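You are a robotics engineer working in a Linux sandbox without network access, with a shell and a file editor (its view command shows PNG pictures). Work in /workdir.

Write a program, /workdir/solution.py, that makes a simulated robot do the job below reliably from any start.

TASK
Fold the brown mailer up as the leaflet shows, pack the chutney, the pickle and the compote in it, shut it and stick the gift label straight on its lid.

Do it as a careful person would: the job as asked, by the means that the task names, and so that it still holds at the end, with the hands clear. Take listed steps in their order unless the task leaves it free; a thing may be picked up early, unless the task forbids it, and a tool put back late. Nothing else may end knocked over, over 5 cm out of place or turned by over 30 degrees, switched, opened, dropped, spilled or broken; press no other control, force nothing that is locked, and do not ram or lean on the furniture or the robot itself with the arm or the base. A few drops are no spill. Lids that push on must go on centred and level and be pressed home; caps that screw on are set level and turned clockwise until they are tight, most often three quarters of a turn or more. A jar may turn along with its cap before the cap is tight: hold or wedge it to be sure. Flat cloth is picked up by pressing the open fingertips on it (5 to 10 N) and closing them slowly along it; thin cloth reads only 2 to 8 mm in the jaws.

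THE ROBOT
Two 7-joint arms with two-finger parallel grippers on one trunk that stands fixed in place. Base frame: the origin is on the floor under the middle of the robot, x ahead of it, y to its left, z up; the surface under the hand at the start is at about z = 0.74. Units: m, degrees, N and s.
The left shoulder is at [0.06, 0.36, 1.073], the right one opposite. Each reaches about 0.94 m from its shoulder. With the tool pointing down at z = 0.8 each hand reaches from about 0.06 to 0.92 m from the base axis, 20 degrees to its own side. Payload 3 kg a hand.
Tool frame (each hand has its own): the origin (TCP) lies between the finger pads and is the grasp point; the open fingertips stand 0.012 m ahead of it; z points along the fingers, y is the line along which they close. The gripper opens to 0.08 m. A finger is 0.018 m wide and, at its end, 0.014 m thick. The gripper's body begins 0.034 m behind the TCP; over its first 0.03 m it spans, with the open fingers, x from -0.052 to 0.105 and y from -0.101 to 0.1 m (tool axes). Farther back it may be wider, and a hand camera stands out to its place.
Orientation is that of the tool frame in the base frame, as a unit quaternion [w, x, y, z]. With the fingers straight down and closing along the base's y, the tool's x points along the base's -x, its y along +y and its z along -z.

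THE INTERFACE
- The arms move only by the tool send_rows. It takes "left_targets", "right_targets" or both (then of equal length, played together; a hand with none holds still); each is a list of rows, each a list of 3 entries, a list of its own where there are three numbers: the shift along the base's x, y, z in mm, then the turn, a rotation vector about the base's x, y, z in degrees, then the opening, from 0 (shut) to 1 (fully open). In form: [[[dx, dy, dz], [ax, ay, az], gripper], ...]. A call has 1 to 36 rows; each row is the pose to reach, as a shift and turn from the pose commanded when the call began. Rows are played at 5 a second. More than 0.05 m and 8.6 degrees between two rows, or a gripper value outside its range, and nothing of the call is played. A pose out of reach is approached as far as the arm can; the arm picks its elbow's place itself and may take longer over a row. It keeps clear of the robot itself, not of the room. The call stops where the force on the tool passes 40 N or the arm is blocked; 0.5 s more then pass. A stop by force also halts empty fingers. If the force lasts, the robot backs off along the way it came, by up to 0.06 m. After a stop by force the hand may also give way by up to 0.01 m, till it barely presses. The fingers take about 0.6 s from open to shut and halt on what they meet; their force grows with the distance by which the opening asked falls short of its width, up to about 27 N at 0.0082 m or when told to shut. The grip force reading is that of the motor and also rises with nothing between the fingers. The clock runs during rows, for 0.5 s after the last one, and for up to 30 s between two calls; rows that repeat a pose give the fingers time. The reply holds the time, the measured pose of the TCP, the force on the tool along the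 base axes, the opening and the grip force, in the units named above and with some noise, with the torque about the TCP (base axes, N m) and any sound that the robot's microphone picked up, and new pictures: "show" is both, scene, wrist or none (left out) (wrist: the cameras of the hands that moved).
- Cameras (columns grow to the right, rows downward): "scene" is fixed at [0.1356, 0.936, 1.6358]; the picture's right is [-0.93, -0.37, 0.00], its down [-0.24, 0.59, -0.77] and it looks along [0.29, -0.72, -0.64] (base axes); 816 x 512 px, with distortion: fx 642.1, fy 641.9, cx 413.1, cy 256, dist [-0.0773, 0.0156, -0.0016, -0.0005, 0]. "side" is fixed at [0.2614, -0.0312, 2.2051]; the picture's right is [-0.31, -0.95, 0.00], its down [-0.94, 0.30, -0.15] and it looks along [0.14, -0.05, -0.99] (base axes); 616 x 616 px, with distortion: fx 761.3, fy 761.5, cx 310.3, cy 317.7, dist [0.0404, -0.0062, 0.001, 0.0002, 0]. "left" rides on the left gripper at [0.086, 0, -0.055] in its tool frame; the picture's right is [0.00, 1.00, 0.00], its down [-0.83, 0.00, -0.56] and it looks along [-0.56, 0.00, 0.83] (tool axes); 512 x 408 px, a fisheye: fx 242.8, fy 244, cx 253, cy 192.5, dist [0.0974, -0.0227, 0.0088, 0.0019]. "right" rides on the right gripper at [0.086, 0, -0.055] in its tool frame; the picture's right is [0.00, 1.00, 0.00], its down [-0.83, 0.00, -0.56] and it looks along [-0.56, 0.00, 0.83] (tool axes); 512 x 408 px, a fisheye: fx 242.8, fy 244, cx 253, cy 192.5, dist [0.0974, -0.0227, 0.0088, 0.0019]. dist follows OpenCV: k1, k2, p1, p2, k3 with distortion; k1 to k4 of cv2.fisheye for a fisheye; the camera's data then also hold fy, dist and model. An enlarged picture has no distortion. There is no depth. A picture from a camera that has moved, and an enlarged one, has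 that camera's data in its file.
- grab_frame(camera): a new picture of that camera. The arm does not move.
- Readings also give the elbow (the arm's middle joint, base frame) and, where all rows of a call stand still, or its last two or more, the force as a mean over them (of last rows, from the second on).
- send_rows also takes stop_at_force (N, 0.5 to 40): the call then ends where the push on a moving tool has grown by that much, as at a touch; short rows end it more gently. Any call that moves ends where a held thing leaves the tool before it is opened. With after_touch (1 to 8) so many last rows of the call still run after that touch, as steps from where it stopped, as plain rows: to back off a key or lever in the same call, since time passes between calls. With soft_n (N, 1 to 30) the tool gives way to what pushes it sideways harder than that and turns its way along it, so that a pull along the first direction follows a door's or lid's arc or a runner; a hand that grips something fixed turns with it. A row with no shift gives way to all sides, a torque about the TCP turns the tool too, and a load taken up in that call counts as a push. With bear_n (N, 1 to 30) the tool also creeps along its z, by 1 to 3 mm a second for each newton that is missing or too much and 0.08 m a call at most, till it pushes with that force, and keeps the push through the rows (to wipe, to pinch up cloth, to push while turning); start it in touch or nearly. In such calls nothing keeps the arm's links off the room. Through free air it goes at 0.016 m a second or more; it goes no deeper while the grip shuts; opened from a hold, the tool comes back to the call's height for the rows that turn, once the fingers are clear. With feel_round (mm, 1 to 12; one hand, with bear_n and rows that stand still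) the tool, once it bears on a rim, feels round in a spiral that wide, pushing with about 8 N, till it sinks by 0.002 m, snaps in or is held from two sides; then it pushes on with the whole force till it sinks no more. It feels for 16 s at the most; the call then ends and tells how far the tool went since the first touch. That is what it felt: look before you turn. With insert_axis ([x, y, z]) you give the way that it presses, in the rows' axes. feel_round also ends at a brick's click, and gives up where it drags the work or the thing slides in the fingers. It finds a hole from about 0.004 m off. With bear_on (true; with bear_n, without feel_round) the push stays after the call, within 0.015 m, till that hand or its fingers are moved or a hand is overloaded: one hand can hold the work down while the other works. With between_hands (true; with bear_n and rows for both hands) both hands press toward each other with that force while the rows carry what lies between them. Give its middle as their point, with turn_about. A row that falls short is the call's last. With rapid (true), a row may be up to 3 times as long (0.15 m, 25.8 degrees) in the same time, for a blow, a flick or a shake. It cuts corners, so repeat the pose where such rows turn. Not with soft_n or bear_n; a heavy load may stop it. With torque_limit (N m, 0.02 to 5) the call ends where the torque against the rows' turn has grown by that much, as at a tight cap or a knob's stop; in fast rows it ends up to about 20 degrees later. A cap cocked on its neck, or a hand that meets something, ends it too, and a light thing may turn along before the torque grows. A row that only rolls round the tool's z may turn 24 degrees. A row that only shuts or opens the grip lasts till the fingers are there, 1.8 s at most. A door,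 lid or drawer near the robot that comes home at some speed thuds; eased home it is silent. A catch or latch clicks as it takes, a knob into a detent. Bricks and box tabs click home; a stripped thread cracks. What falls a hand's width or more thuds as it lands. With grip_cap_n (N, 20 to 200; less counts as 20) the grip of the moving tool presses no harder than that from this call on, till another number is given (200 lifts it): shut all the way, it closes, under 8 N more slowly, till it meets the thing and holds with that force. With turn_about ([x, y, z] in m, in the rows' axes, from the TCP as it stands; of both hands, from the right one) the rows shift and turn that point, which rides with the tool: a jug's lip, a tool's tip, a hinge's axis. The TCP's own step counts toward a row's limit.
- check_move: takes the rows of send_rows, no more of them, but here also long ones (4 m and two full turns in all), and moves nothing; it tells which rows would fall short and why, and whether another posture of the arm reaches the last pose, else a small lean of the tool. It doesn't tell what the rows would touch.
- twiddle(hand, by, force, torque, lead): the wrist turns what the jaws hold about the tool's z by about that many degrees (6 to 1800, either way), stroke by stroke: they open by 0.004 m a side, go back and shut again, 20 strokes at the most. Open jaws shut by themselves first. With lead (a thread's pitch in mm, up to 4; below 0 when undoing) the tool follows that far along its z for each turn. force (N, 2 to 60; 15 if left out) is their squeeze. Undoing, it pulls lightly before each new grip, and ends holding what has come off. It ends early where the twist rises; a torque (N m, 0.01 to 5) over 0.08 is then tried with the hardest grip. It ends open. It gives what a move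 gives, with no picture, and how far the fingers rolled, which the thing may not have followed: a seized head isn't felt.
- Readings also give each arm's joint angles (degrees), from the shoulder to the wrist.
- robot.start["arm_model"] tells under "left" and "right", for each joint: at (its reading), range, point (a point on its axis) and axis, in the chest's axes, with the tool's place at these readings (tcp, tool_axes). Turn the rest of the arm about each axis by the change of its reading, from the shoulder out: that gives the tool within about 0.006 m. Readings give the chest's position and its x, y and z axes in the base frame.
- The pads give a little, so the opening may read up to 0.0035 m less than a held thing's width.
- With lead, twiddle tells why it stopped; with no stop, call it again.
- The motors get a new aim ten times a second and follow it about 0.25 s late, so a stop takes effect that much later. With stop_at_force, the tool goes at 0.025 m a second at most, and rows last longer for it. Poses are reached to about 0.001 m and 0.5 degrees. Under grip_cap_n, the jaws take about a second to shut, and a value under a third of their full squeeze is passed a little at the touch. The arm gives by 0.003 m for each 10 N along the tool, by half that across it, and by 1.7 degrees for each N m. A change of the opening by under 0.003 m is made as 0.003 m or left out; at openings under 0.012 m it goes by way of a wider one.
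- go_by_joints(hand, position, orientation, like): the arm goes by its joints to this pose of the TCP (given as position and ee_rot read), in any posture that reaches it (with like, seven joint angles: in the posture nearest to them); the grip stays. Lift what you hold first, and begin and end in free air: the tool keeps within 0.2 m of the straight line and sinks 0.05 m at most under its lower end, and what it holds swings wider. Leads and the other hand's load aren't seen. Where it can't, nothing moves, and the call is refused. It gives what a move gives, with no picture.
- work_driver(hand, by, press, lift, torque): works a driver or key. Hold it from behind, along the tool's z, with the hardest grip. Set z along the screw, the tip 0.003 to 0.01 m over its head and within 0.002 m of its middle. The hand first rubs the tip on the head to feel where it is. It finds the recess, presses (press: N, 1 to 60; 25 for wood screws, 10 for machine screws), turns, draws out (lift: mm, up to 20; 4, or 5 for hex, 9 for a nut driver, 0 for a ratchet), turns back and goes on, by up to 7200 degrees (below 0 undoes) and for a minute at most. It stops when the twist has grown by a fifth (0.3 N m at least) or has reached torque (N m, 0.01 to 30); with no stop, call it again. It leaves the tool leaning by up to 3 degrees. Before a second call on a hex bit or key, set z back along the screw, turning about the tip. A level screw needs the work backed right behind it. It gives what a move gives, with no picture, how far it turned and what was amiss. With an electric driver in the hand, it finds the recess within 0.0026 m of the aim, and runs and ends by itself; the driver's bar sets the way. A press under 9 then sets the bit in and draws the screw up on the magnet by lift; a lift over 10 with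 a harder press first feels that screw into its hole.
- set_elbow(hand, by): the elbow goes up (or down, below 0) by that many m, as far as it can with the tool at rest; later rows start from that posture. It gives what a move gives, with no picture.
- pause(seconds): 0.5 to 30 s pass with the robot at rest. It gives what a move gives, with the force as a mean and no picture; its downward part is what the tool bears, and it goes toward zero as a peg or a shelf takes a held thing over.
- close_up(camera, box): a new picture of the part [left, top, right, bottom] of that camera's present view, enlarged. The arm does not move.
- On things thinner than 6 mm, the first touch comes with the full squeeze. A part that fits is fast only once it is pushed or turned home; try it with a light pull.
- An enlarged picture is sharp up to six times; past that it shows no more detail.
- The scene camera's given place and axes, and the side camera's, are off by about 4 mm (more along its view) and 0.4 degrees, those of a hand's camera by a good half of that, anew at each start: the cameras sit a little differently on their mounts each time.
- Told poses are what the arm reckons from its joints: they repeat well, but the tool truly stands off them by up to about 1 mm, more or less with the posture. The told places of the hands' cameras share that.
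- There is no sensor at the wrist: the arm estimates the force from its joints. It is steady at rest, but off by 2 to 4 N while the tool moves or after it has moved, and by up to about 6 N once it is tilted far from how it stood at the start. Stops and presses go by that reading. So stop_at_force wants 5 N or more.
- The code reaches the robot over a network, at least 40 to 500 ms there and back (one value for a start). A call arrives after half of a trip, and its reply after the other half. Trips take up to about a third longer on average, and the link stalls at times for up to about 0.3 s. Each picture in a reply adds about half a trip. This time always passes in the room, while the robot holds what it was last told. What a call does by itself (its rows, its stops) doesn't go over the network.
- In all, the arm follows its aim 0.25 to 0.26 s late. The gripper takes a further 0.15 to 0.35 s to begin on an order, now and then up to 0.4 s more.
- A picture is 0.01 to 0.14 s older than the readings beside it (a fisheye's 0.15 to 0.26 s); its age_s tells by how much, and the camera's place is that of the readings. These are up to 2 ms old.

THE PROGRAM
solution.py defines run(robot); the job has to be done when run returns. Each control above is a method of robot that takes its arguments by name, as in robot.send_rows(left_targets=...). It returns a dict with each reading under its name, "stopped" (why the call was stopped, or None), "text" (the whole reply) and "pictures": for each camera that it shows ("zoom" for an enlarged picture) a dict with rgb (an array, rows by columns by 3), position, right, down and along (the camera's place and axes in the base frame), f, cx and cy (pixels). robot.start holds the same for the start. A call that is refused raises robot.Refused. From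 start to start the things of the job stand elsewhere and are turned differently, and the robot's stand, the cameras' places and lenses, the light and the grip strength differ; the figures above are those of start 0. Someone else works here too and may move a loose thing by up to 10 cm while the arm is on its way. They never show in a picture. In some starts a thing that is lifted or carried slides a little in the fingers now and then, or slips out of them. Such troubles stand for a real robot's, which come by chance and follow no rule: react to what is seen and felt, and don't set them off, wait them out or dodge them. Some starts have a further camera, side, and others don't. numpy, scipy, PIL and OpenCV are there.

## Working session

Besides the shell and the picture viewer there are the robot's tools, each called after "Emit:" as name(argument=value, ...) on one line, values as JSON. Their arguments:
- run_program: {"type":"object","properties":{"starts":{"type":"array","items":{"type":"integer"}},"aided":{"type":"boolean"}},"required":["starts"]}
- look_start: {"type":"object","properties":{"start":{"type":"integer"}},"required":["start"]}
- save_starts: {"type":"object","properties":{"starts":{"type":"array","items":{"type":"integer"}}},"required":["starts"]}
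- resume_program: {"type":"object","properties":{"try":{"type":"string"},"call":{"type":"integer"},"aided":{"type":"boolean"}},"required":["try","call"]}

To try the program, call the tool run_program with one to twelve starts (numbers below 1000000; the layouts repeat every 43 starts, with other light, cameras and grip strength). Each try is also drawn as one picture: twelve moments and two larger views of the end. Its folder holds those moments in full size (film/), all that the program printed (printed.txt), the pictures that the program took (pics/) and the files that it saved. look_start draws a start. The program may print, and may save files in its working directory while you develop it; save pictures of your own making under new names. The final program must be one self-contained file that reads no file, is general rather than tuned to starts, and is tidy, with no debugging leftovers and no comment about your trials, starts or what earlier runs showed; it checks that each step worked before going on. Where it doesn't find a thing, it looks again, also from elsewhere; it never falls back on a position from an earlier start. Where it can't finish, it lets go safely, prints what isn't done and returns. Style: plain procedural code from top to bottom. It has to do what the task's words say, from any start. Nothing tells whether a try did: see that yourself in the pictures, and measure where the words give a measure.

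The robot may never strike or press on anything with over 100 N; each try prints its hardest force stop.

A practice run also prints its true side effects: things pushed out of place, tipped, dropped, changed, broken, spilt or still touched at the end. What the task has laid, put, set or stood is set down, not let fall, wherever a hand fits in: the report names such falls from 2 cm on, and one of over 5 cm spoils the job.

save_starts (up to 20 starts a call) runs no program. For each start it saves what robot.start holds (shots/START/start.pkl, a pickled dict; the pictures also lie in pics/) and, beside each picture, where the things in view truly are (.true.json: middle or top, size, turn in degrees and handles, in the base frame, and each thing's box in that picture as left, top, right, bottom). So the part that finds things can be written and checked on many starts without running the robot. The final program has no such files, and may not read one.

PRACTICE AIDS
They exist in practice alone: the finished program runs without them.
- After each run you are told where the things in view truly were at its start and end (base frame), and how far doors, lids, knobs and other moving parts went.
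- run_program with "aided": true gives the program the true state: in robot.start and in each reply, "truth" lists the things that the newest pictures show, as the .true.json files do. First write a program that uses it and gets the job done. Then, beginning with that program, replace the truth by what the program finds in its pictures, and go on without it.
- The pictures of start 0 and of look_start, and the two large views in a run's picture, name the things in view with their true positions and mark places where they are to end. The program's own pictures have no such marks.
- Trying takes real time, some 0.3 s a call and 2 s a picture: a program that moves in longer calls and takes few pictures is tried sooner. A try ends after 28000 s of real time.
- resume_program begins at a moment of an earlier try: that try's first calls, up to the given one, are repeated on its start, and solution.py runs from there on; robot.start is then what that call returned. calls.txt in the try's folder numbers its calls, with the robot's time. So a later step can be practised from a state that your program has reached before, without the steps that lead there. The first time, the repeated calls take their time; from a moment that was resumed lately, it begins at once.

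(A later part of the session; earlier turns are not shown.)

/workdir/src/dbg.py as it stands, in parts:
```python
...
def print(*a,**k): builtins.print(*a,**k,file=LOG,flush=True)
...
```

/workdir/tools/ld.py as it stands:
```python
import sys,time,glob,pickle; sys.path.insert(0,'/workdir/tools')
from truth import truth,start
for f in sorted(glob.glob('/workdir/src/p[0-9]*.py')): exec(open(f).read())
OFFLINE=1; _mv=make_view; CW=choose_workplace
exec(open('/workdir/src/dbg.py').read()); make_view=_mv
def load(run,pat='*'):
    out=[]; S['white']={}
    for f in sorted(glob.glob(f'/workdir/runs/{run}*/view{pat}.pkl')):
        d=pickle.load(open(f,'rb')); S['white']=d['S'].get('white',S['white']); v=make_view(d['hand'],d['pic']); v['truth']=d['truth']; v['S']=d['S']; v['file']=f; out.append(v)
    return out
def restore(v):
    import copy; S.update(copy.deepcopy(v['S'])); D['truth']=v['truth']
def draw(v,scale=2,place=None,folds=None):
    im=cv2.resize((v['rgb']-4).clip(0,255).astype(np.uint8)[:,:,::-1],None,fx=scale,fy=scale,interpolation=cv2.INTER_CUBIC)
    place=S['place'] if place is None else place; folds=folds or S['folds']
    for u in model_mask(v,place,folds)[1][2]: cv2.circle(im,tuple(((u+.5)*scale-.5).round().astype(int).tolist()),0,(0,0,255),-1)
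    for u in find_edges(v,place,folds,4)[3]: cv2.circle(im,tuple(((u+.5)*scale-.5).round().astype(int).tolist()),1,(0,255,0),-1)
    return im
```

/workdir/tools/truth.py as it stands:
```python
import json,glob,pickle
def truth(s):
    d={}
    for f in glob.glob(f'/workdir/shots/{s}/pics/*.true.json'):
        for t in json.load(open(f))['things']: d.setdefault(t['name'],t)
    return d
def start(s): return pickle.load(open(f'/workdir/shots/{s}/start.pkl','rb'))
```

Emit:
run_program(starts=[31,41,20,2,33,6], aided=true)

```text
start 31: the program ran to its end; ended at 935 s after 507 calls; force stops 2, the hardest at 40 N; side effects: none; picture: runs/076_start31/film.png
truly, at the start (base frame, m): brown mailer middle [0.465, -0.1, 0.741], turned -100.0 degrees; chutney middle [0.654, 0.191, 0.762], turned -130.0 degrees; brown mailer inside top [0.469, -0.1, 0.743], turned -100.0 degrees; pickle middle [0.375, 0.314, 0.762], turned -132.0 degrees; compote middle [0.609, 0.32, 0.762], turned -71.0 degrees; gift label middle [0.422, -0.424, 0.815], turned -98.0 degrees; brown mailer lid middle [0.662, -0.133, 0.741], turned to -0.0 degrees (shut 90.0, open 0.0); brown mailer back wall middle [0.564, -0.117, 0.741], turned to -0.0 degrees (shut 90.0, open 0.0); brown mailer right lid wing middle [0.643, -0.255, 0.741], turned to 0.0 degrees (shut 90.0, open 0.0); brown mailer right back ear middle [0.541, -0.249, 0.741], turned to 0.0 degrees (shut 90.0, open 0.0); brown mailer tuck flap middle [0.757, -0.149, 0.741], turned to -0.0 degrees (shut 90.0, open 0.0); brown mailer left inner wall middle [0.501, 0.115, 0.741], turned to 0.0 degrees (shut 90.0, open 0.0); brown mailer left lid wing middle [0.684, -0.012, 0.741], turned to 0.0 degrees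 (shut 90.0, open 0.0); brown mailer right outer wall middle [0.441, -0.241, 0.741], turned to 0.0 degrees (shut 90.0, open 0.0); brown mailer left wall top middle [0.495, 0.079, 0.741], turned to 0.0 degrees (shut 90.0, open 0.0); brown mailer left back ear middle [0.585, 0.017, 0.741], turned to 0.0 degrees (shut 90.0, open 0.0)
truly, at the end (base frame, m): gift label middle [0.459, 0.016, 0.81], turned -92.0 degrees; brown mailer lid middle [0.463, 0.036, 0.808], turned to 91.5 degrees (shut 90.0, open 0.0); brown mailer right wall top middle [0.459, -0.069, 0.811], turned to 86.7 degrees (shut 90.0, open 0.0); brown mailer front wall middle [0.396, 0.038, 0.776], turned to 89.4 degrees (shut 90.0, open 0.0); brown mailer tuck flap middle [0.399, 0.038, 0.775], turned to 88.1 degrees (shut 90.0, open 0.0); brown mailer right lid wing middle [0.46, -0.055, 0.783], turned to 103.2 degrees (shut 90.0, open 0.0); brown mailer left wall top middle [0.466, 0.141, 0.811], turned to 87.4 degrees (shut 90.0, open 0.0); brown mailer right front ear middle [0.423, -0.068, 0.775], turned to 89.6 degrees (shut 90.0, open 0.0); brown mailer right inner wall middle [0.459, -0.065, 0.777], turned to 92.7 degrees (shut 90.0, open 0.0); brown mailer right outer wall middle [0.459, -0.072, 0.776], turned to 89.6 degrees (shut 90.0, open 0.0); brown mailer left lid wing middle [0.466, 0.131, 0.782], turned to 94.4 degrees (shut 90.0, open 0.0); brown mailer back wall middle [0.529, 0.034, 0.776], turned to 90.6 degrees (shut 90.0, open 0.0); brown mailer left front ear middle [0.429, 0.143, 0.775], turned to 89.6 degrees (shut 90.0, open 0.0); brown mailer left inner wall middle [0.466, 0.138, 0.777], turned to 92.0 degrees (shut 90.0, open 0.0); brown mailer left outer wall middle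 [0.466, 0.145, 0.776], turned to 89.6 degrees (shut 90.0, open 0.0); label feeder middle [0.447, -0.428, 0.777], turned -98.0 degrees
truly, parts that move: brown mailer lid turns from 90 (shut) to 0 (open) degrees: -0 at the start, -1.2 to 91.5 on the way, 91.5 at the end; brown mailer back wall turns from 90 (shut) to 0 (open) degrees: -0 at the start, -0 to 92 on the way, 90.6 at the end; brown mailer right lid wing turns from 90 (shut) to 0 (open) degrees: 0 at the start, -4.3 to 172 on the way, 103.2 at the end; brown mailer right back ear turns from 90 (shut) to 0 (open) degrees: 0 at the start, 0 to 172 on the way, 89.6 at the end; brown mailer tuck flap turns from 90 (shut) to 0 (open) degrees: -0 at the start, -0 to 114.6 on the way, 88.1 at the end; brown mailer left inner wall turns from 90 (shut) to 0 (open) degrees: 0 at the start, 0 to 140.9 on the way, 92 at the end; brown mailer left lid wing turns from 90 (shut) to 0 (open) degrees: 0 at the start, -2.9 to 172 on the way, 94.4 at the end; brown mailer right outer wall turns from 90 (shut) to 0 (open) degrees: 0 at the start, 0 to 90.4 on the way, 89.6 at the end
DONE

start 41: the program ran to its end; ended at 1038 s after 596 calls; force stops 4, the hardest at 60 N; side effects: none; picture: runs/076_start41/film.png
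truly, at the start (base frame, m): brown mailer middle [0.555, -0.159, 0.741], turned -110.0 degrees; chutney middle [0.719, 0.181, 0.762], turned 1.0 degrees; brown mailer inside top [0.558, -0.161, 0.743], turned -110.0 degrees; pickle middle [0.49, 0.252, 0.762], turned -149.0 degrees; compote middle [0.627, 0.17, 0.762], turned -162.0 degrees; gift label middle [0.829, -0.473, 0.815], turned -125.0 degrees; brown mailer right outer wall middle [0.505, -0.293, 0.741], turned to 0.0 degrees (shut 90.0, open 0.0); brown mailer right wall top middle [0.492, -0.329, 0.741], turned to 0.0 degrees (shut 90.0, open 0.0); brown mailer right inner wall middle [0.479, -0.364, 0.741], turned to 0.0 degrees (shut 90.0, open 0.0); brown mailer right back ear middle [0.601, -0.321, 0.741], turned to 0.0 degrees (shut 90.0, open 0.0); brown mailer right front ear middle [0.414, -0.251, 0.741], turned to -0.0 degrees (shut 90.0, open 0.0); brown mailer back wall middle [0.649, -0.195, 0.741], turned to -0.0 degrees (shut 90.0, open 0.0); brown mailer right lid wing middle [0.701, -0.345, 0.741], turned to 0.0 degrees (shut 90.0, open 0.0); brown mailer front wall middle [0.46, -0.124, 0.741], turned to 0.0 degrees (shut 90.0, open 0.0); brown mailer lid middle [0.742, -0.229, 0.741], turned to -0.0 degrees (shut 90.0, open 0.0); brown mailer left front ear middle [0.508, 0.002, 0.741], turned to -0.0 degrees (shut 90.0, open 0.0)
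truly, at the end (base frame, m): brown mailer middle [0.486, 0.03, 0.741], turned -90.0 degrees; gift label middle [0.893, -0.519, 0.814], turned -123.0 degrees; brown mailer left wall top middle [0.487, 0.135, 0.811], turned to 84.2 degrees (shut 90.0, open 0.0); brown mailer left outer wall middle [0.487, 0.138, 0.776], turned to 89.6 degrees (shut 90.0, open 0.0); brown mailer left inner wall middle [0.487, 0.131, 0.777], turned to 95.2 degrees (shut 90.0, open 0.0); brown mailer left lid wing middle [0.487, 0.125, 0.782], turned to 94.2 degrees (shut 90.0, open 0.0); brown mailer left front ear middle [0.45, 0.135, 0.775], turned to 89.6 degrees (shut 90.0, open 0.0); brown mailer right wall top middle [0.485, -0.076, 0.811], turned to 86.1 degrees (shut 90.0, open 0.0); brown mailer lid middle [0.486, 0.03, 0.808], turned to 90.9 degrees (shut 90.0, open 0.0); brown mailer right outer wall middle [0.485, -0.079, 0.776], turned to 89.6 degrees (shut 90.0, open 0.0); brown mailer back wall middle [0.552, 0.029, 0.776], turned to 91.1 degrees (shut 90.0, open 0.0); brown mailer tuck flap middle [0.422, 0.03, 0.775], turned to 88.7 degrees (shut 90.0, open 0.0); brown mailer front wall middle [0.419, 0.03, 0.776], turned to 89.3 degrees (shut 90.0, open 0.0); brown mailer right inner wall middle [0.485, -0.072, 0.777], turned to 93.2 degrees (shut 90.0, open 0.0); brown mailer right front ear middle [0.448, -0.075, 0.775], turned to 89.6 degrees (shut 90.0, open 0.0); brown mailer right lid wing middle [0.485, -0.062, 0.783], turned to 103.2 degrees (shut 90.0, open 0.0)
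truly, parts that move: brown mailer right outer wall turns from 90 (shut) to 0 (open) degrees: 0 at the start, -0.3 to 90.4 on the way, 89.6 at the end; brown mailer right wall top turns from 90 (shut) to 0 (open) degrees: 0 at the start, -0.2 to 89.5 on the way, 86.1 at the end; brown mailer right inner wall turns from 90 (shut) to 0 (open) degrees: 0 at the start, 0 to 140.6 on the way, 93.2 at the end; brown mailer right back ear turns from 90 (shut) to 0 (open) degrees: 0 at the start, 0 to 172 on the way, 89.6 at the end; brown mailer right front ear turns from 90 (shut) to 0 (open) degrees: -0 at the start, -0 to 172 on the way, 89.6 at the end; brown mailer back wall turns from 90 (shut) to 0 (open) degrees: -0 at the start, -0 to 92 on the way, 91.1 at the end; brown mailer right lid wing turns from 90 (shut) to 0 (open) degrees: 0 at the start, -0.2 to 172 on the way, 103.2 at the end; brown mailer front wall turns from 90 (shut) to 0 (open) degrees: 0 at the start, -3.4 to 90.8 on the way, 89.3 at the end
FAILED in stick_label RuntimeError('the label is not on the lid')

start 20: the program ran to its end; ended at 822 s after 505 calls; force stops 2, the hardest at 40 N; side effects: none; picture: runs/076_start20/film.png
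truly, at the start (base frame, m): brown mailer middle [0.396, 0.033, 0.741], turned -91.0 degrees; chutney middle [0.334, 0.341, 0.762], turned 143.0 degrees; brown mailer inside top [0.4, 0.033, 0.743], turned -91.0 degrees; pickle middle [0.546, 0.314, 0.762], turned -163.0 degrees; compote middle [0.637, 0.379, 0.762], turned -118.0 degrees; gift label middle [0.5, -0.28, 0.815], turned -82.0 degrees; brown mailer tuck flap middle [0.692, 0.03, 0.741], turned to -0.0 degrees (shut 90.0, open 0.0); brown mailer right lid wing middle [0.596, -0.092, 0.741], turned to 0.0 degrees (shut 90.0, open 0.0); brown mailer lid middle [0.596, 0.031, 0.741], turned to 0.0 degrees (shut 90.0, open 0.0); brown mailer back wall middle [0.497, 0.032, 0.741], turned to -0.0 degrees (shut 90.0, open 0.0); brown mailer right back ear middle [0.494, -0.103, 0.741], turned to 0.0 degrees (shut 90.0, open 0.0); leaflet middle [0.883, 0.132, 0.873], turned -81.0 degrees; brown mailer left inner wall middle [0.398, 0.251, 0.741], turned to 0.0 degrees (shut 90.0, open 0.0); brown mailer left lid wing middle [0.599, 0.154, 0.741], turned to 0.0 degrees (shut 90.0, open 0.0); brown mailer left wall top middle [0.398, 0.214, 0.741], turned to 0.0 degrees (shut 90.0, open 0.0); label feeder middle [0.526, -0.276, 0.777], turned -82.0 degrees
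truly, at the end (base frame, m): brown mailer middle [0.464, 0.026, 0.741], turned -89.0 degrees; gift label middle [0.463, 0.003, 0.81], turned -90.0 degrees; brown mailer lid middle [0.465, 0.026, 0.808], turned to 91.5 degrees (shut 90.0, open 0.0); brown mailer right wall top middle [0.466, -0.079, 0.811], turned to 84.8 degrees (shut 90.0, open 0.0); brown mailer front wall middle [0.397, 0.025, 0.776], turned to 89.4 degrees (shut 90.0, open 0.0); brown mailer tuck flap middle [0.401, 0.025, 0.775], turned to 88.1 degrees (shut 90.0, open 0.0); brown mailer right lid wing middle [0.466, -0.071, 0.782], turned to 89.2 degrees (shut 90.0, open 0.0); brown mailer right front ear middle [0.429, -0.08, 0.775], turned to 89.6 degrees (shut 90.0, open 0.0); brown mailer left wall top middle [0.462, 0.131, 0.811], turned to 83.3 degrees (shut 90.0, open 0.0); brown mailer right inner wall middle [0.466, -0.076, 0.777], turned to 94.6 degrees (shut 90.0, open 0.0); brown mailer right outer wall middle [0.466, -0.083, 0.776], turned to 89.6 degrees (shut 90.0, open 0.0); brown mailer back wall middle [0.53, 0.027, 0.776], turned to 90.6 degrees (shut 90.0, open 0.0); brown mailer left lid wing middle [0.463, 0.121, 0.782], turned to 94.1 degrees (shut 90.0, open 0.0); brown mailer left front ear middle [0.426, 0.13, 0.775], turned to 89.6 degrees (shut 90.0, open 0.0); label feeder middle [0.525, -0.276, 0.777], turned -83.0 degrees; brown mailer left inner wall middle [0.463, 0.127, 0.777], turned to 96.0 degrees (shut 90.0, open 0.0)
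truly, parts that move: brown mailer tuck flap turns from 90 (shut) to 0 (open) degrees: -0 at the start, -0.1 to 116.1 on the way, 88.1 at the end; brown mailer right lid wing turns from 90 (shut) to 0 (open) degrees: 0 at the start, -7.3 to 172 on the way, 89.2 at the end; brown mailer lid turns from 90 (shut) to 0 (open) degrees: 0 at the start, -1.2 to 91.5 on the way, 91.5 at the end; brown mailer back wall turns from 90 (shut) to 0 (open) degrees: -0 at the start, -0 to 92 on the way, 90.6 at the end; brown mailer right back ear turns from 90 (shut) to 0 (open) degrees: 0 at the start, 0 to 172 on the way, 89.6 at the end; brown mailer left inner wall turns from 90 (shut) to 0 (open) degrees: 0 at the start, 0 to 140.4 on the way, 96 at the end; brown mailer left lid wing turns from 90 (shut) to 0 (open) degrees: 0 at the start, -2.8 to 172 on the way, 94.1 at the end; brown mailer left wall top turns from 90 (shut) to 0 (open) degrees: 0 at the start, -0.4 to 89 on the way, 83.3 at the end
DONE

start 2: the program ran to its end; ended at 864 s after 532 calls; force stops 3, the hardest at 42 N; side effects: none; picture: runs/076_start2/film.png
truly, at the start (base frame, m): brown mailer middle [0.429, 0.069, 0.741], turned -71.0 degrees; chutney middle [0.397, 0.364, 0.762], turned 167.0 degrees; brown mailer inside top [0.433, 0.07, 0.743], turned -71.0 degrees; pickle middle [0.693, 0.316, 0.762], turned -119.0 degrees; compote middle [0.548, 0.376, 0.762], turned -82.0 degrees; gift label middle [0.435, -0.367, 0.815], turned -70.0 degrees; brown mailer right outer wall middle [0.477, -0.066, 0.741], turned to 0.0 degrees (shut 90.0, open 0.0); brown mailer right wall top middle [0.49, -0.102, 0.741], turned to 0.0 degrees (shut 90.0, open 0.0); brown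 mailer right inner wall middle [0.502, -0.137, 0.741], turned to 0.0 degrees (shut 90.0, open 0.0); brown mailer right back ear middle [0.568, -0.025, 0.741], turned to 0.0 degrees (shut 90.0, open 0.0); brown mailer right front ear middle [0.38, -0.092, 0.741], turned to -0.0 degrees (shut 90.0, open 0.0); brown mailer left back ear middle [0.478, 0.229, 0.741], turned to 0.0 degrees (shut 90.0, open 0.0); brown mailer left inner wall middle [0.357, 0.275, 0.741], turned to 0.0 degrees (shut 90.0, open 0.0); brown mailer left wall top middle [0.369, 0.239, 0.741], turned to 0.0 degrees (shut 90.0, open 0.0); brown mailer left outer wall middle [0.382, 0.204, 0.741], turned to 0.0 degrees (shut 90.0, open 0.0); brown mailer back wall middle [0.525, 0.103, 0.741], turned to -0.0 degrees (shut 90.0, open 0.0)
truly, at the end (base frame, m): brown mailer middle [0.462, 0.034, 0.741], turned -91.0 degrees; gift label middle [0.461, 0.013, 0.81], turned -92.0 degrees; brown mailer lid middle [0.463, 0.034, 0.808], turned to 91.5 degrees (shut 90.0, open 0.0); brown mailer right wall top middle [0.459, -0.071, 0.811], turned to 86.1 degrees (shut 90.0, open 0.0); brown mailer front wall middle [0.395, 0.036, 0.776], turned to 89.4 degrees (shut 90.0, open 0.0); brown mailer tuck flap middle [0.398, 0.036, 0.775], turned to 88.1 degrees (shut 90.0, open 0.0); brown mailer right lid wing middle [0.46, -0.057, 0.783], turned to 103.2 degrees (shut 90.0, open 0.0); brown mailer left wall top middle [0.465, 0.139, 0.811], turned to 86.3 degrees (shut 90.0, open 0.0); brown mailer right front ear middle [0.423, -0.07, 0.775], turned to 89.6 degrees (shut 90.0, open 0.0); brown mailer right inner wall middle [0.459, -0.067, 0.777], turned to 93.3 degrees (shut 90.0, open 0.0); brown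 mailer right outer wall middle [0.459, -0.075, 0.776], turned to 89.6 degrees (shut 90.0, open 0.0); brown mailer back wall middle [0.528, 0.032, 0.776], turned to 90.6 degrees (shut 90.0, open 0.0); brown mailer left lid wing middle [0.465, 0.129, 0.782], turned to 93.8 degrees (shut 90.0, open 0.0); label feeder middle [0.46, -0.359, 0.777], turned -70.0 degrees; brown mailer left front ear middle [0.428, 0.14, 0.775], turned to 89.6 degrees (shut 90.0, open 0.0); brown mailer left inner wall middle [0.465, 0.135, 0.777], turned to 93.1 degrees (shut 90.0, open 0.0)
truly, parts that move: brown mailer right outer wall turns from 90 (shut) to 0 (open) degrees: 0 at the start, 0 to 90.5 on the way, 89.6 at the end; brown mailer right wall top turns from 90 (shut) to 0 (open) degrees: 0 at the start, -2.6 to 89.3 on the way, 86.1 at the end; brown mailer right inner wall turns from 90 (shut) to 0 (open) degrees: 0 at the start, 0 to 139.6 on the way, 93.3 at the end; brown mailer right back ear turns from 90 (shut) to 0 (open) degrees: 0 at the start, 0 to 172 on the way, 89.6 at the end; brown mailer right front ear turns from 90 (shut) to 0 (open) degrees: -0 at the start, -0 to 172 on the way, 89.6 at the end; brown mailer left back ear turns from 90 (shut) to 0 (open) degrees: 0 at the start, 0 to 172 on the way, 89.6 at the end; brown mailer left inner wall turns from 90 (shut) to 0 (open) degrees: 0 at the start, 0 to 140.5 on the way, 93.1 at the end; brown mailer left wall top turns from 90 (shut) to 0 (open) degrees: 0 at the start, -0.2 to 89.2 on the way, 86.3 at the end
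DONE

start 33: the program ran to its end; ended at 112 s after 90 calls; force stops 0; side effects: none; picture: runs/076_start33/film.png
truly, at the start (base frame, m): brown mailer middle [0.388, 0.074, 0.741], turned -96.0 degrees; chutney middle [0.561, 0.222, 0.762], turned -155.0 degrees; brown mailer inside top [0.392, 0.074, 0.743], turned -96.0 degrees; pickle middle [0.333, 0.402, 0.762], turned -29.0 degrees; compote middle [0.577, 0.329, 0.762], turned 109.0 degrees; gift label middle [0.487, -0.341, 0.815], turned -63.0 degrees; brown mailer right lid wing middle [0.575, -0.07, 0.741], turned to 0.0 degrees (shut 90.0, open 0.0); brown mailer right back ear middle [0.472, -0.071, 0.741], turned to 0.0 degrees (shut 90.0, open 0.0); label feeder middle [0.511, -0.33, 0.777], turned -63.0 degrees; brown mailer left inner wall middle [0.412, 0.291, 0.741], turned to 0.0 degrees (shut 90.0, open 0.0); brown mailer lid middle [0.587, 0.052, 0.741], turned to -0.0 degrees (shut 90.0, open 0.0); brown mailer left wall top middle [0.408, 0.254, 0.741], turned to 0.0 degrees (shut 90.0, open 0.0); brown mailer left outer wall middle [0.404, 0.216, 0.741], turned to 0.0 degrees (shut 90.0, open 0.0); brown mailer tuck flap middle [0.683, 0.042, 0.741], turned to -0.0 degrees (shut 90.0, open 0.0); brown mailer right wall top middle [0.368, -0.106, 0.741], turned to 0.0 degrees (shut 90.0, open 0.0); brown mailer left back ear middle [0.502, 0.197, 0.741], turned to 0.0 degrees (shut 90.0, open 0.0)
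truly, at the end (base frame, m): brown mailer middle [0.388, 0.074, 0.741], turned -96.0 degrees; chutney middle [0.525, 0.56, 0.762], turned -155.0 degrees; brown mailer inside top [0.392, 0.074, 0.743], turned -96.0 degrees; pickle middle [0.333, 0.402, 0.762], turned -29.0 degrees; compote middle [0.6, 0.5, 0.762], turned 109.0 degrees; gift label middle [0.487, -0.341, 0.815], turned -63.0 degrees; label feeder middle [0.511, -0.33, 0.777], turned -63.0 degrees; brown mailer left inner wall middle [0.412, 0.291, 0.741], turned to 0.0 degrees (shut 90.0, open 0.0); brown mailer left wall top middle [0.408, 0.254, 0.741], turned to 0.0 degrees (shut 90.0, open 0.0); brown mailer left front ear middle [0.304, 0.219, 0.741], turned to -0.0 degrees (shut 90.0, open 0.0); brown mailer left outer wall middle [0.404, 0.216, 0.741], turned to 0.0 degrees (shut 90.0, open 0.0); brown mailer left back ear middle [0.502, 0.197, 0.741], turned to 0.0 degrees (shut 90.0, open 0.0); brown mailer right inner wall middle [0.364, -0.143, 0.741], turned to 0.0 degrees (shut 90.0, open 0.0); brown mailer right wall top middle [0.368, -0.106, 0.741], turned to 0.0 degrees (shut 90.0, open 0.0); brown mailer right back ear middle [0.472, -0.071, 0.741], turned to 0.0 degrees (shut 90.0, open 0.0); brown mailer front wall middle [0.288, 0.085, 0.741], turned to 0.0 degrees (shut 90.0, open 0.0)
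truly, parts that move: brown mailer right lid wing turns from 90 (shut) to 0 (open) degrees: 0 at the start, 0 to 0 on the way, 0 at the end; brown mailer right back ear turns from 90 (shut) to 0 (open) degrees: 0 at the start, 0 to 0 on the way, 0 at the end; brown mailer left inner wall turns from 90 (shut) to 0 (open) degrees: 0 at the start, 0 to 0 on the way, 0 at the end; brown mailer lid turns from 90 (shut) to 0 (open) degrees: -0 at the start, -0 to -0 on the way, -0 at the end; brown mailer left wall top turns from 90 (shut) to 0 (open) degrees: 0 at the start, 0 to 0 on the way, 0 at the end; brown mailer left outer wall turns from 90 (shut) to 0 (open) degrees: 0 at the start, 0 to 0 on the way, 0 at the end; brown mailer tuck flap turns from 90 (shut) to 0 (open) degrees: -0 at the start, -0 to -0 on the way, -0 at the end; brown mailer right wall top turns from 90 (shut) to 0 (open) degrees: 0 at the start, 0 to 0 on the way, 0 at the end
FAILED in make_room RuntimeError('the pickle could not be picked up')

start 6: the program ran to its end; ended at 887 s after 556 calls; force stops 4, the hardest at 42 N; side effects: none; picture: runs/076_start6/film.png
truly, at the start (base frame, m): brown mailer middle [0.485, 0.149, 0.741], turned -113.0 degrees; chutney middle [0.751, 0.31, 0.762], turned -38.0 degrees; brown mailer inside top [0.489, 0.147, 0.743], turned -113.0 degrees; pickle middle [0.423, 0.399, 0.762], turned -136.0 degrees; compote middle [0.659, 0.317, 0.762], turned -142.0 degrees; gift label middle [0.535, -0.333, 0.815], turned -61.0 degrees; brown mailer right back ear middle [0.523, -0.015, 0.741], turned to 0.0 degrees (shut 90.0, open 0.0); brown mailer right lid wing middle [0.621, -0.044, 0.741], turned to 0.0 degrees (shut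 90.0, open 0.0); brown mailer right inner wall middle [0.399, -0.051, 0.741], turned to 0.0 degrees (shut 90.0, open 0.0); brown mailer right wall top middle [0.413, -0.017, 0.741], turned to 0.0 degrees (shut 90.0, open 0.0); brown mailer right outer wall middle [0.428, 0.018, 0.741], turned to 0.0 degrees (shut 90.0, open 0.0); brown mailer left front ear middle [0.447, 0.312, 0.741], turned to -0.0 degrees (shut 90.0, open 0.0); label feeder middle [0.557, -0.321, 0.777], turned -61.0 degrees; brown mailer back wall middle [0.578, 0.109, 0.741], turned to -0.0 degrees (shut 90.0, open 0.0); brown mailer lid middle [0.669, 0.069, 0.741], turned to -0.0 degrees (shut 90.0, open 0.0); brown mailer left wall top middle [0.557, 0.315, 0.741], turned to 0.0 degrees (shut 90.0, open 0.0)
truly, at the end (base frame, m): gift label middle [0.466, 0.006, 0.81], turned -92.0 degrees; brown mailer lid middle [0.466, 0.029, 0.808], turned to 91.5 degrees (shut 90.0, open 0.0); brown mailer right wall top middle [0.461, -0.077, 0.811], turned to 84.8 degrees (shut 90.0, open 0.0); brown mailer front wall middle [0.398, 0.031, 0.776], turned to 89.4 degrees (shut 90.0, open 0.0); brown mailer tuck flap middle [0.401, 0.031, 0.775], turned to 88.1 degrees (shut 90.0, open 0.0); brown mailer right lid wing middle [0.463, -0.063, 0.783], turned to 103.2 degrees (shut 90.0, open 0.0); brown mailer right front ear middle [0.425, -0.075, 0.775], turned to 89.6 degrees (shut 90.0, open 0.0); brown mailer left wall top middle [0.469, 0.134, 0.811], turned to 84.9 degrees (shut 90.0, open 0.0); brown mailer right inner wall middle [0.462, -0.073, 0.777], turned to 94.6 degrees (shut 90.0, open 0.0); brown mailer right outer wall middle [0.461, -0.08, 0.776], turned to 89.6 degrees (shut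 90.0, open 0.0); brown mailer back wall middle [0.531, 0.026, 0.776], turned to 90.6 degrees (shut 90.0, open 0.0); brown mailer left lid wing middle [0.469, 0.123, 0.782], turned to 94.9 degrees (shut 90.0, open 0.0); brown mailer left front ear middle [0.432, 0.135, 0.775], turned to 89.6 degrees (shut 90.0, open 0.0); brown mailer left inner wall middle [0.468, 0.13, 0.777], turned to 94.4 degrees (shut 90.0, open 0.0); brown mailer left outer wall middle [0.469, 0.137, 0.776], turned to 89.6 degrees (shut 90.0, open 0.0); label feeder middle [0.557, -0.321, 0.777], turned -61.0 degrees
truly, parts that move: brown mailer right back ear turns from 90 (shut) to 0 (open) degrees: 0 at the start, 0 to 172 on the way, 89.6 at the end; brown mailer right lid wing turns from 90 (shut) to 0 (open) degrees: 0 at the start, -12.8 to 172 on the way, 103.2 at the end; brown mailer right inner wall turns from 90 (shut) to 0 (open) degrees: 0 at the start, 0 to 139.9 on the way, 94.6 at the end; brown mailer right wall top turns from 90 (shut) to 0 (open) degrees: 0 at the start, -2.4 to 88.2 on the way, 84.8 at the end; brown mailer right outer wall turns from 90 (shut) to 0 (open) degrees: 0 at the start, 0 to 90.4 on the way, 89.6 at the end; brown mailer left front ear turns from 90 (shut) to 0 (open) degrees: -0 at the start, -0 to 172 on the way, 89.6 at the end; brown mailer back wall turns from 90 (shut) to 0 (open) degrees: -0 at the start, -0 to 92 on the way, 90.6 at the end; brown mailer lid turns from 90 (shut) to 0 (open) degrees: -0 at the start, -1.1 to 91.5 on the way, 91.5 at the end
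DONE
```

```bash
cd /workdir; cat > tools/ev.sh <<'E'
#!/bin/bash
# ev.sh run: only the events (stops, shortfalls, refusals, bad fits) with the stage
for d in /workdir/runs/$1*; do echo "=== $(basename $d)"; awk '/STOP|SHORT|REFUSED|^   fit|Error|SOUND/{print; p=1; next} /^== STAGE/{next} p&&/^\[/{print "      -> " $2,$3,$4,$5; p=0}' $d/log.txt | sed 's/out of reach, approached as far as the arm can://; s/the force on the tool passed its limit//; s/(the readings.*//; s/stopped in //; s/ (1 is at the shoulder)//; s/  */ /g' | grep -v 'click, click' | cut -c1-${2:-150}; done
E
chmod +x tools/ev.sh; tools/ev.sh 076 | head -150
```

```text
=== 076_start2
 STOP 267 row 2 (left hand): at 40 N 
 -> 439s] latch left True
 SHORT 298 right hand row 7 (row 7: the arm would meet the other arm; short by 0.006 m and 0.0 degrees)
 -> 481s] raise_side_wall right |
 SHORT 300 right hand row 1 (row 1: the arm would meet the other arm; short by 0.012 m and 0.0 degrees)
 fit 113 0.77 [434.1 128.6 3.3]
 fit 104 0.73 [434.4 128.5 3.3]
 fit 104 0.75 [434.8 133. 2.9]
 fit 115 0.73 [434.5 133.1 2.8]
 -> 489s] observe ['right'] right
 STOP 338 row 2 (right hand): at 42 N 
 -> 546s] latch right False
 fit 172 0.75 [434.4 123.3 3.2]
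 fit 173 0.75 [434.3 122.6 3.4]
 -> 550s] observe ['right'] right
 -> 578s] latch right True
 STOP 415 row 6 (left hand): at 40 N 
 -> 671s] pick_jar pickle 0
 SHORT 494 right hand row 12 (row 12: joint 5 at its end; short by 0.014 m and 0.0 degrees)
 SHORT 495 right hand row 8 (row 8: joint 2, 5 at its end; short by 0.018 m and 4.0 degrees)
 -> 786s] straighten_wing | [-2.5
 REFUSED 512 go_by_joints it found no way there; nothing moved
 -> 827s] observe ['left'] 249
=== 076_start20
 STOP 36 row 4 (left hand): the held thing left the tool; the commanded pose is now the measured o
 -> 58s] pick_jar compote 0
 -> 442s] latch left True
 SHORT 306 right hand row 6 (row 6: joint 1 at its end; short by 0.015 m and 0.0 degrees)
 -> 482s] raise_side_wall right |
 STOP 314 row 1 (left hand): at 40 N 
 SHORT 316 right hand row 6 (row 6: joint 1 at its end; short by 0.015 m and 0.0 degrees)
 -> 497s] raise_side_wall right |
 SHORT 324 right hand row 2 (row 2: joint 1 at its end; short by 0.012 m and 5.0 degrees)
 -> 509s] roll_in right False
 fit 163 0.68 [430.6 200.7 1.8]
 fit 163 0.7 [430.8 200.5 2.1]
 fit 164 0.69 [431.4 200.9 1.7]
 fit 162 0.69 [430.8 200.4 2.1]
 fit 140 0.69 [429.5 202.1 2.5]
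 fit 142 0.69 [429.5 202.6 2.7]
 fit 181 0.7 [429.5 191.3 2.9]
 fit 183 0.72 [429.4 193.6 2.8]
 -> 519s] observe ['right'] right
 STOP 340 row 3 (left hand): at 40 N 
 -> 546s] latch right True
 SHORT 468 right hand row 8 (row 8: joint 2, 5, 6 at its end; short by 0.018 m and 4.0 degrees)
 -> 743s] straighten_wing | [-3.5
 REFUSED 485 go_by_joints it found no way there; nothing moved
 -> 786s] observe ['left'] 252
=== 076_start31
 STOP 72 row 24 (right hand): at 40 N 
 -> 117s] slide_blank | [-3.9
 -> 505s] latch left True
 STOP 314 row 4 (left hand): at 40 N 
 -> 569s] roll_in right False
 fit 128 0.77 [454.5 62. 3.6]
 fit 117 0.72 [454.7 62.9 3.4]
 fit 126 0.75 [455.2 60.3 3.3]
 fit 127 0.78 [454.7 62.1 3.5]
 fit 156 0.76 [455. 63.2 3.3]
 fit 160 0.79 [455. 64.7 3.2]
 -> 582s] observe ['right'] right
 -> 609s] latch right True
 SHORT 452 right hand row 12 (row 12: joint 5 at its end; short by 0.014 m and 0.0 degrees)
 SHORT 453 right hand row 8 (row 8: joint 2, 5 at its end; short by 0.018 m and 4.0 degrees)
 -> 824s] straighten_wing | [-2.9
 REFUSED 487 go_by_joints it found no way there; nothing moved
 -> 894s] observe ['left'] 256
=== 076_start33
 SHORT 53 left hand row 1 (row 1: the arm would meet the robot's body; short by 0.015 m and 0.0 degrees)
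 SHORT 58 left hand row 1 (row 1: the arm would meet the robot's body; short by 0.015 m and 0.0 degrees)
 SHORT 60 left hand row 2 (row 2: the arm would meet the robot's body; short by 0.035 m and 0.0 degrees)
 SHORT 61 left hand row 1 (row 1: the arm would meet the robot's body; short by 0.023 m and 0.0 degrees)
 SHORT 65 left hand row 4 (row 4: joint 6, 7 at its end; short by 0.02 m and 1.0 degrees)
 SHORT 68 left hand row 2 (row 2: joint 6, 7 at its end; short by 0.033 m and 0.0 degrees)
 SHORT 69 left hand row 1 (row 1: joint 6, 7 at its end; short by 0.019 m and 0.0 degrees)
 SHORT 76 left hand row 1 (row 1: the arm would meet the robot's body; short by 0.011 m and 0.0 degrees)
 SHORT 78 left hand row 2 (row 2: the arm would meet the robot's body; short by 0.038 m and 0.0 degrees)
 SHORT 79 left hand row 1 (row 1: the arm would meet the robot's body; short by 0.019 m and 0.0 degrees)
 REFUSED 80 go_by_joints it found no way there; nothing moved
 SHORT 81 left hand row 1 (row 1: the arm would meet the robot's body; short by 0.019 m and 0.0 degrees)
 SHORT 87 left hand row 1 (row 1: the arm would meet the robot's body; short by 0.015 m and 0.0 degrees)
 raise RuntimeError(f'the {name} could not be picked up')
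RuntimeError: the pickle could not be picked up
 -> 112s] end | [
=== 076_start41
 fit 379 0.79 [479.5 59.1 0.6]
 fit 372 0.78 [479.5 59.2 0.6]
 fit 352 0.76 [479.4 59.5 0.5]
 fit 375 0.78 [479.4 59.2 0.5]
 fit 409 0.78 [478.8 59.3 0.4]
 fit 407 0.78 [478.8 59.3 0.4]
 -> 366s] observe ('left', 'right')
 fit 309 0.73 [477.7 58.9 0.9]
 fit 313 0.73 [477.6 58.9 0.9]
 fit 290 0.71 [477.8 59.6 1. ]
 fit 313 0.76 [477.8 59.1 0.9]
 fit 366 0.76 [477.6 59. 0.9]
 fit 367 0.77 [477.6 59. 0.9]
 fit 400 0.78 [477.3 59.4 0.8]
 -> 395s] observe ('left', 'right')
 -> 504s] latch left True
 STOP 365 row 2 (right hand): at 40 N 
 -> 614s] latch right False
 -> 650s] latch right True
 SHORT 507 right hand row 11 (row 11: joint 5 at its end; short by 0.009 m and 0.0 degrees)
 SHORT 508 right hand row 8 (row 8: joint 2, 5 at its end; short by 0.027 m and 6.0 degrees)
 -> 847s] straighten_wing | [-2.8
 STOP 509 row 8 (left hand): the held thing left the tool; the commanded pose is now the measured o
 -> 856s] lower_lid | [
 REFUSED 520 go_by_joints it found no way there; nothing moved
 SHORT 521 right hand row 1 (row 1: the arm is stretched; short by 0.017 m and 0.0 degrees)
 -> 872s] spot_label | [-0.9
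 STOP 528 row 8 (right hand): at 51 N 
 -> 892s] peel_label 20 |
 REFUSED 545 go_by_joints it found no way there; nothing moved
 SHORT 546 right hand row 15 (row 15: the arm is stretched; short by 0.013 m and 0.0 degrees)
 -> 929s] spot_label | [
 STOP 553 row 8 (right hand): at 60 N 
 -> 949s] peel_label 20 |
 REFUSED 570 go_by_joints it found no way there; nothing moved
 SHORT 571 right hand row 15 (row 15: the arm is stretched; short by 0.013 m and 0.0 degrees)
 -> 986s] spot_label | [
 STOP 578 row 8 (right hand): at 59 N 
 -> 1005s] peel_label 20 |
 raise RuntimeError('the label is not on the lid')
RuntimeError: the label is not on the lid
 -> 1038s] end | [
=== 076_start6
 -> 440s] latch left True
 SHORT 313 right hand row 7 (row 7: the arm would meet the other arm; short by 0.01 m and 0.0 degrees)
 -> 480s] raise_side_wall right |
 SHORT 315 right hand row 1 (row 1: the arm would meet the other arm; short by 0.014 m and 0.0 degrees)
 -> 484s] observe ['right'] right
 STOP 326 row 2 (left hand): at 40 N 
 STOP 349 row 2 (right hand): at 42 N 
 -> 540s] latch right False
 STOP 369 row 5 (left hand): at 40 N 
 -> 553s] roll_in right False
 SHORT 371 right hand row 2 (row 2: the arm would meet the other arm; short by 0.029 m and 0.0 degrees)
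 -> 557s] observe ['right'] right
 STOP 382 row 2 (left hand): at 40 N 
 -> 584s] latch right True
 SHORT 503 right hand row 12 (row 12: joint 5 at its end; short by 0.007 m and 0.0 degrees)
 SHORT 504 right hand row 8 (row 8: joint 2, 5, 6 at its end; short by 0.009 m and 3.0 degrees)
 -> 783s] straighten_wing | [-2.6
 REFUSED 536 go_by_joints it found no way there; nothing moved
 -> 849s] observe ['left'] 243
```

```bash
cd /workdir; sq(){ sed 's/out of reach, approached as far as the arm can://; s/the force on the tool passed its limit//; s/(the readings.*//; s/  */ /g; s/\. / /g; s/\.\]/]/g; s/\[ /[/g; s/ (1 is at the shoulder)//' | cut -c1-${1:-210}; }; declare -f sq > tools/sq.sh; sed -n '/STAGE 7/,/^\[55/p' runs/076_start41/log.txt | sq 260; cat > /tmp/a.py <<'E'
exec(open('/workdir/tools/ld.py').read())
for v in load('076_start41'):
    t=v['truth'].get('gift label'); f=v['truth'].get('label feeder')
    if t: print=builtins.print; print(v['file'][-8:-4],t['centre'],t['yaw'],f and f['centre'],end=' | ')
E
python3 /tmp/a.py | cut -c1-2500
```

```text
== STAGE 7 shut after call 482
[486 784s] observe ('left', 'right') 389 0.97 | [-0.2 -0.2 -0.2] lr=90/84 li=90/95 rr=90/86 | F [-1 -0 -0] [0 -0 -0] sw [6, 44]
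[490 795s] hold_tuck_flap True | [0.2 -0.2 0 ] lr=90/84 rr=90/86 ri=90/93 | F [-1 1 8] [-0 1 -1] sw [-7, 45]
[493 805s] clamp_wing right True | [-0.2 -0.6 -0.2] rr=90/86 ri=90/93 rw=0/172 | F [-0 1 6] [-1 3 2] sw [-7, 17]
[499 821s] clamp_wing left True | [-1.5 -2.2 0 ] lr=90/84 li=90/95 lw=0/172 rr=90/86 ri=90/93 rw=0/172 | F [-0 8 0] [-1 4 12] sw [16, 17]
[501 826s] release_wing left | [-1.9 -2.3 -0.2] lw=0/94 rr=90/86 ri=90/93 rw=0/172 | F [-1 -0 -2] [0 3 11] sw [7, 17]
[504 837s] bend_tuck_flap True | [-2.8 -3.4 -0.9] T=0/118 lr=90/84 lw=0/94 rr=90/86 ri=90/93 rw=0/172 | F [2 -0 -2] [-1 5 12] sw [42, 18]
[506 841s] release_wing right | [-2.8 -3.2 -0.9] T=0/116 lr=90/84 lw=0/94 rr=90/86 ri=90/93 rw=0/118 | F [-1 3 2] [1 6 1] sw [42, 7]
 SHORT 507 right hand row 11 (row 11: joint 5 at its end; short by 0.009 m and 0.0 degrees)
 mv 507 r[-20 -51.4 150 ] g0.0 F[0 3 -0] T=116 lw=94 rr=86 ri=93 rw=117
 SHORT 508 right hand row 8 (row 8: joint 2, 5 at its end; short by 0.027 m and 6.0 degrees)
 mv 508 r[4.5 -211.3 204.8] g0.0 F[1 5 1] T=116 lr=84 lw=94 rr=86 ri=93 rw=117
[508 847s] straighten_wing | [-2.8 -2.9 -0.6] T=0/116 lr=90/84 lw=0/94 rr=90/86 ri=90/93 rw=0/117 | F [-2 1 2] [1 5 1] sw [42, 94]
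 STOP 509 stopped in row 8 (left hand): the held thing left the tool; the commanded pose is now the measured o
 mv 509 l[-18.7 -0.1 112.9] g52.5 F[0 -0 3] L=54 T=115 lr=84 lw=94 rr=86 ri=93 rw=111
[512 856s] lower_lid | [7.2 -2.2 0 ] L=0/91 T=0/89 lr=90/84 lw=0/94 rr=90/86 ri=90/93 rw=0/103 | F [-1 -0 0] [-0 5 2] sw [17, 94]
[515 861s] observe ['left'] lid tuck 241 0.95 | [-0.7 -0.9 -0.5] lr=90/84 li=90/95 lw=90/94 rr=90/86 ri=90/93 | F [-1 -1 -0] [2 5 1] sw [1, 94]
== STAGE 8 stick_label after call 515
 REFUSED 520 go_by_joints it found no way there; nothing moved
 SHORT 521 right hand row 1 (row 1: the arm is stretched; short by 0.017 m and 0.0 degrees)
 mv 521 r[374.3 -502.5 217.6] g27.0 F[-1 2 -0] lr=84 li=95 lw=94
[523 872s] spot_label | [-0.9 -0.9 -0.6] lr=90/84 li=90/95 lw=90/94 | F [-2 0 -0] [-1 2 0] sw [-4, -161] gift[410 -546 74] yaw-33 z[72 76]
 STOP 528 stopped in row 8 (right hand): at 51 N 
 mv 528 r[356 -502.2 98 ] g33.9 F[-2 3 6] lr=84 li=95 lw=94
[529 892s] peel_label 20 | [-0.9 -0.9 -0.6] lr=90/84 li=90/95 lw=90/94 | F [-1 0 -1] [1 2 -1] sw [-4, -29] gift[410 -546 74] yaw-33 z[72 76]
[532 899s] observe ['left'] 248 1.00 | [-1 -0.5 -0.6] lr=90/84 rr=90/86 ri=90/93 rw=90/103 | F [-1 -1 -1] [1 2 1] sw [-4, 9]
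[537 911s] lay_label | [-0.9 -0.5 -0.6] lr=90/84 rr=90/86 ri=90/93 rw=90/103 | F [-1 -0 -1] [-0 3 1] sw [-4, 1] gift[411 -545 74] yaw-33 z[72 76]
[541 919s] observe ['left'] 308 0.98 | [0.7 -1 -0.5] lr=90/84 li=90/95 lw=90/94 rr=90/86 ri=90/93 rw=90/103 | F [-1 0 -1] [1 2 1] sw [16, 18]
[543 921s] label_on_lid | [0.7 -1 -0.5] lr=90/84 li=90/95 lw=90/94 rr=90/86 ri=90/93 rw=90/103 | F [-1 0 -0] [0 2 1] sw [16, 18] gift[410 -546 74] yaw-33 z[72 76]
 REFUSED 545 go_by_joints it found no way there; nothing moved
 SHORT 546 right hand row 15 (row 15: the arm is stretched; short by 0.013 m and 0.0 degrees)
 mv 546 r[369.3 -510.1 219.1] g72.0 F[1 2 0] lr=84 li=95 lw=94
[548 929s] spot_label | [0.8 -1 -0.5] lr=90/84 li=90/95 lw=90/94 | F [-1 -1 1] [1 1 0] sw [-5, 143] gift[410 -546 74] yaw-33 z[72 76]
 STOP 553 stopped in row 8 (right hand): at 60 N 
 mv 553 r[353.3 -502.9 98 ] g34.2 F[-2 3 3] lr=84 li=95 lw=94
[554 949s] peel_label 20 | [0.8 -1 -0.5] lr=90/84 li=90/95 lw=90/94 | F [-0 -0 -1] [1 0 1] sw [-4, -30] gift[410 -546 74] yaw-33 z[72 76]
003l [0.829, -0.473, 0.815] -125.0 None | 004r [0.829, -0.473, 0.815] -125.0 None | 007l [0.829, -0.473, 0.815] -125.0 None | 008r [0.829, -0.473, 0.815] -125.0 None | 011l [0.829, -0.473, 0.815] -125.0 None | 012r [0.829, -0.473, 0.815] -125.0 None | 015l [0.829, -0.473, 0.815] -125.0 None | 016r [0.829, -0.473, 0.815] -125.0 None | 019l [0.829, -0.473, 0.815] -125.0 None | 020r [0.829, -0.473, 0.815] -125.0 None | 023l [0.829, -0.473, 0.815] -125.0 None | 024r [0.829, -0.473, 0.815] -125.0 None | 027l [0.829, -0.473, 0.815] -125.0 None | 028r [0.829, -0.473, 0.815] -125.0 None | 032l [0.829, -0.473, 0.815] -125.0 None | 042l [0.829, -0.473, 0.815] -125.0 None | 052l [0.829, -0.473, 0.815] -125.0 None | 063l [0.829, -0.473, 0.815] -125.0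 None | 064r [0.829, -0.473, 0.815] -125.0 None | 073l [0.829, -0.473, 0.815] -125.0 None | 074r [0.829, -0.473, 0.815] -125.0 None | 078l [0.829, -0.473, 0.815] -125.0 None | 079r [0.829, -0.473, 0.815] -125.0 None | 088l [0.829, -0.473, 0.815] -125.0 None | 089r [0.829, -0.473, 0.815] -125.0 None | 093l [0.829, -0.473, 0.815] -125.0 None | 094r [0.829, -0.473, 0.815] -125.0 None | 101l [0.829, -0.473, 0.815] -125.0 None | 108l [0.829, -0.473, 0.815] -125.0 None | 115l [0.829, -0.473, 0.815] -125.0 None | 122l [0.829, -0.473, 0.815] -125.0 None | 129l [0.829, -0.473, 0.815] -125.0 None | 136l [0.829, -0.473, 0.815] -125.0 None | 142r [0.829, -0.473, 0.815] -125.0 None | 149r [0.829, -0.473, 0.815] -125.0 None | 156r [0.829, -0.473, 0.815] -125.0 None | 163r [0.829, -0.473, 0.815] -125.0 None | 170r [0.829, -0.473, 0.815] -125.0 None | 177r [0.829, -0.473, 0.815] -125.0 None | 187r [0.829, -0.473, 0.815] -125.0 None | 197r [0.829, -0.473, 0.815] -125.0 None | 204l [0.829, -0.473, 0.815] -125.0 None | 214l [0.829, -0.473, 0.815] -125.0 None | 215r [0.829, -0.473, 0.815] -125.0 None | 217l [0.829, -0.473, 0.815] -125.0 None | 218r [0.829, -0.473, 0.815] -125.0 None | 221l [0.829, -0.473, 0.815] -125.0 None | 222r [0.829, -0.473, 0.815] -125.0 None | 225l [0.829, -0.473, 0.815] -125.0 None | 226r [0.829, -0.473, 0.815] -125.0 None | 236l [0.829, -0.473, 0.815] -125.0 None | 237r [0.829, -0.473, 0.815] -125.0 None | 239l [0.829, -0.473, 0.815] -125.0 None | 240r [0.829, -0.473, 0.815] -125.0 None | 243l [0.829, -0.473, 0.815] -125.0 None | 244r [0.829, -0.473, 0.815] -125.0 None | 247l [0.829, -0.473, 0.815] -125.0 None | 248r [0.829, -0.473, 0.815] -125.0 None | 255r [0.829, -0.473, 0.815] -125.0 None | 265l [0.829, -0.473, 0
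```

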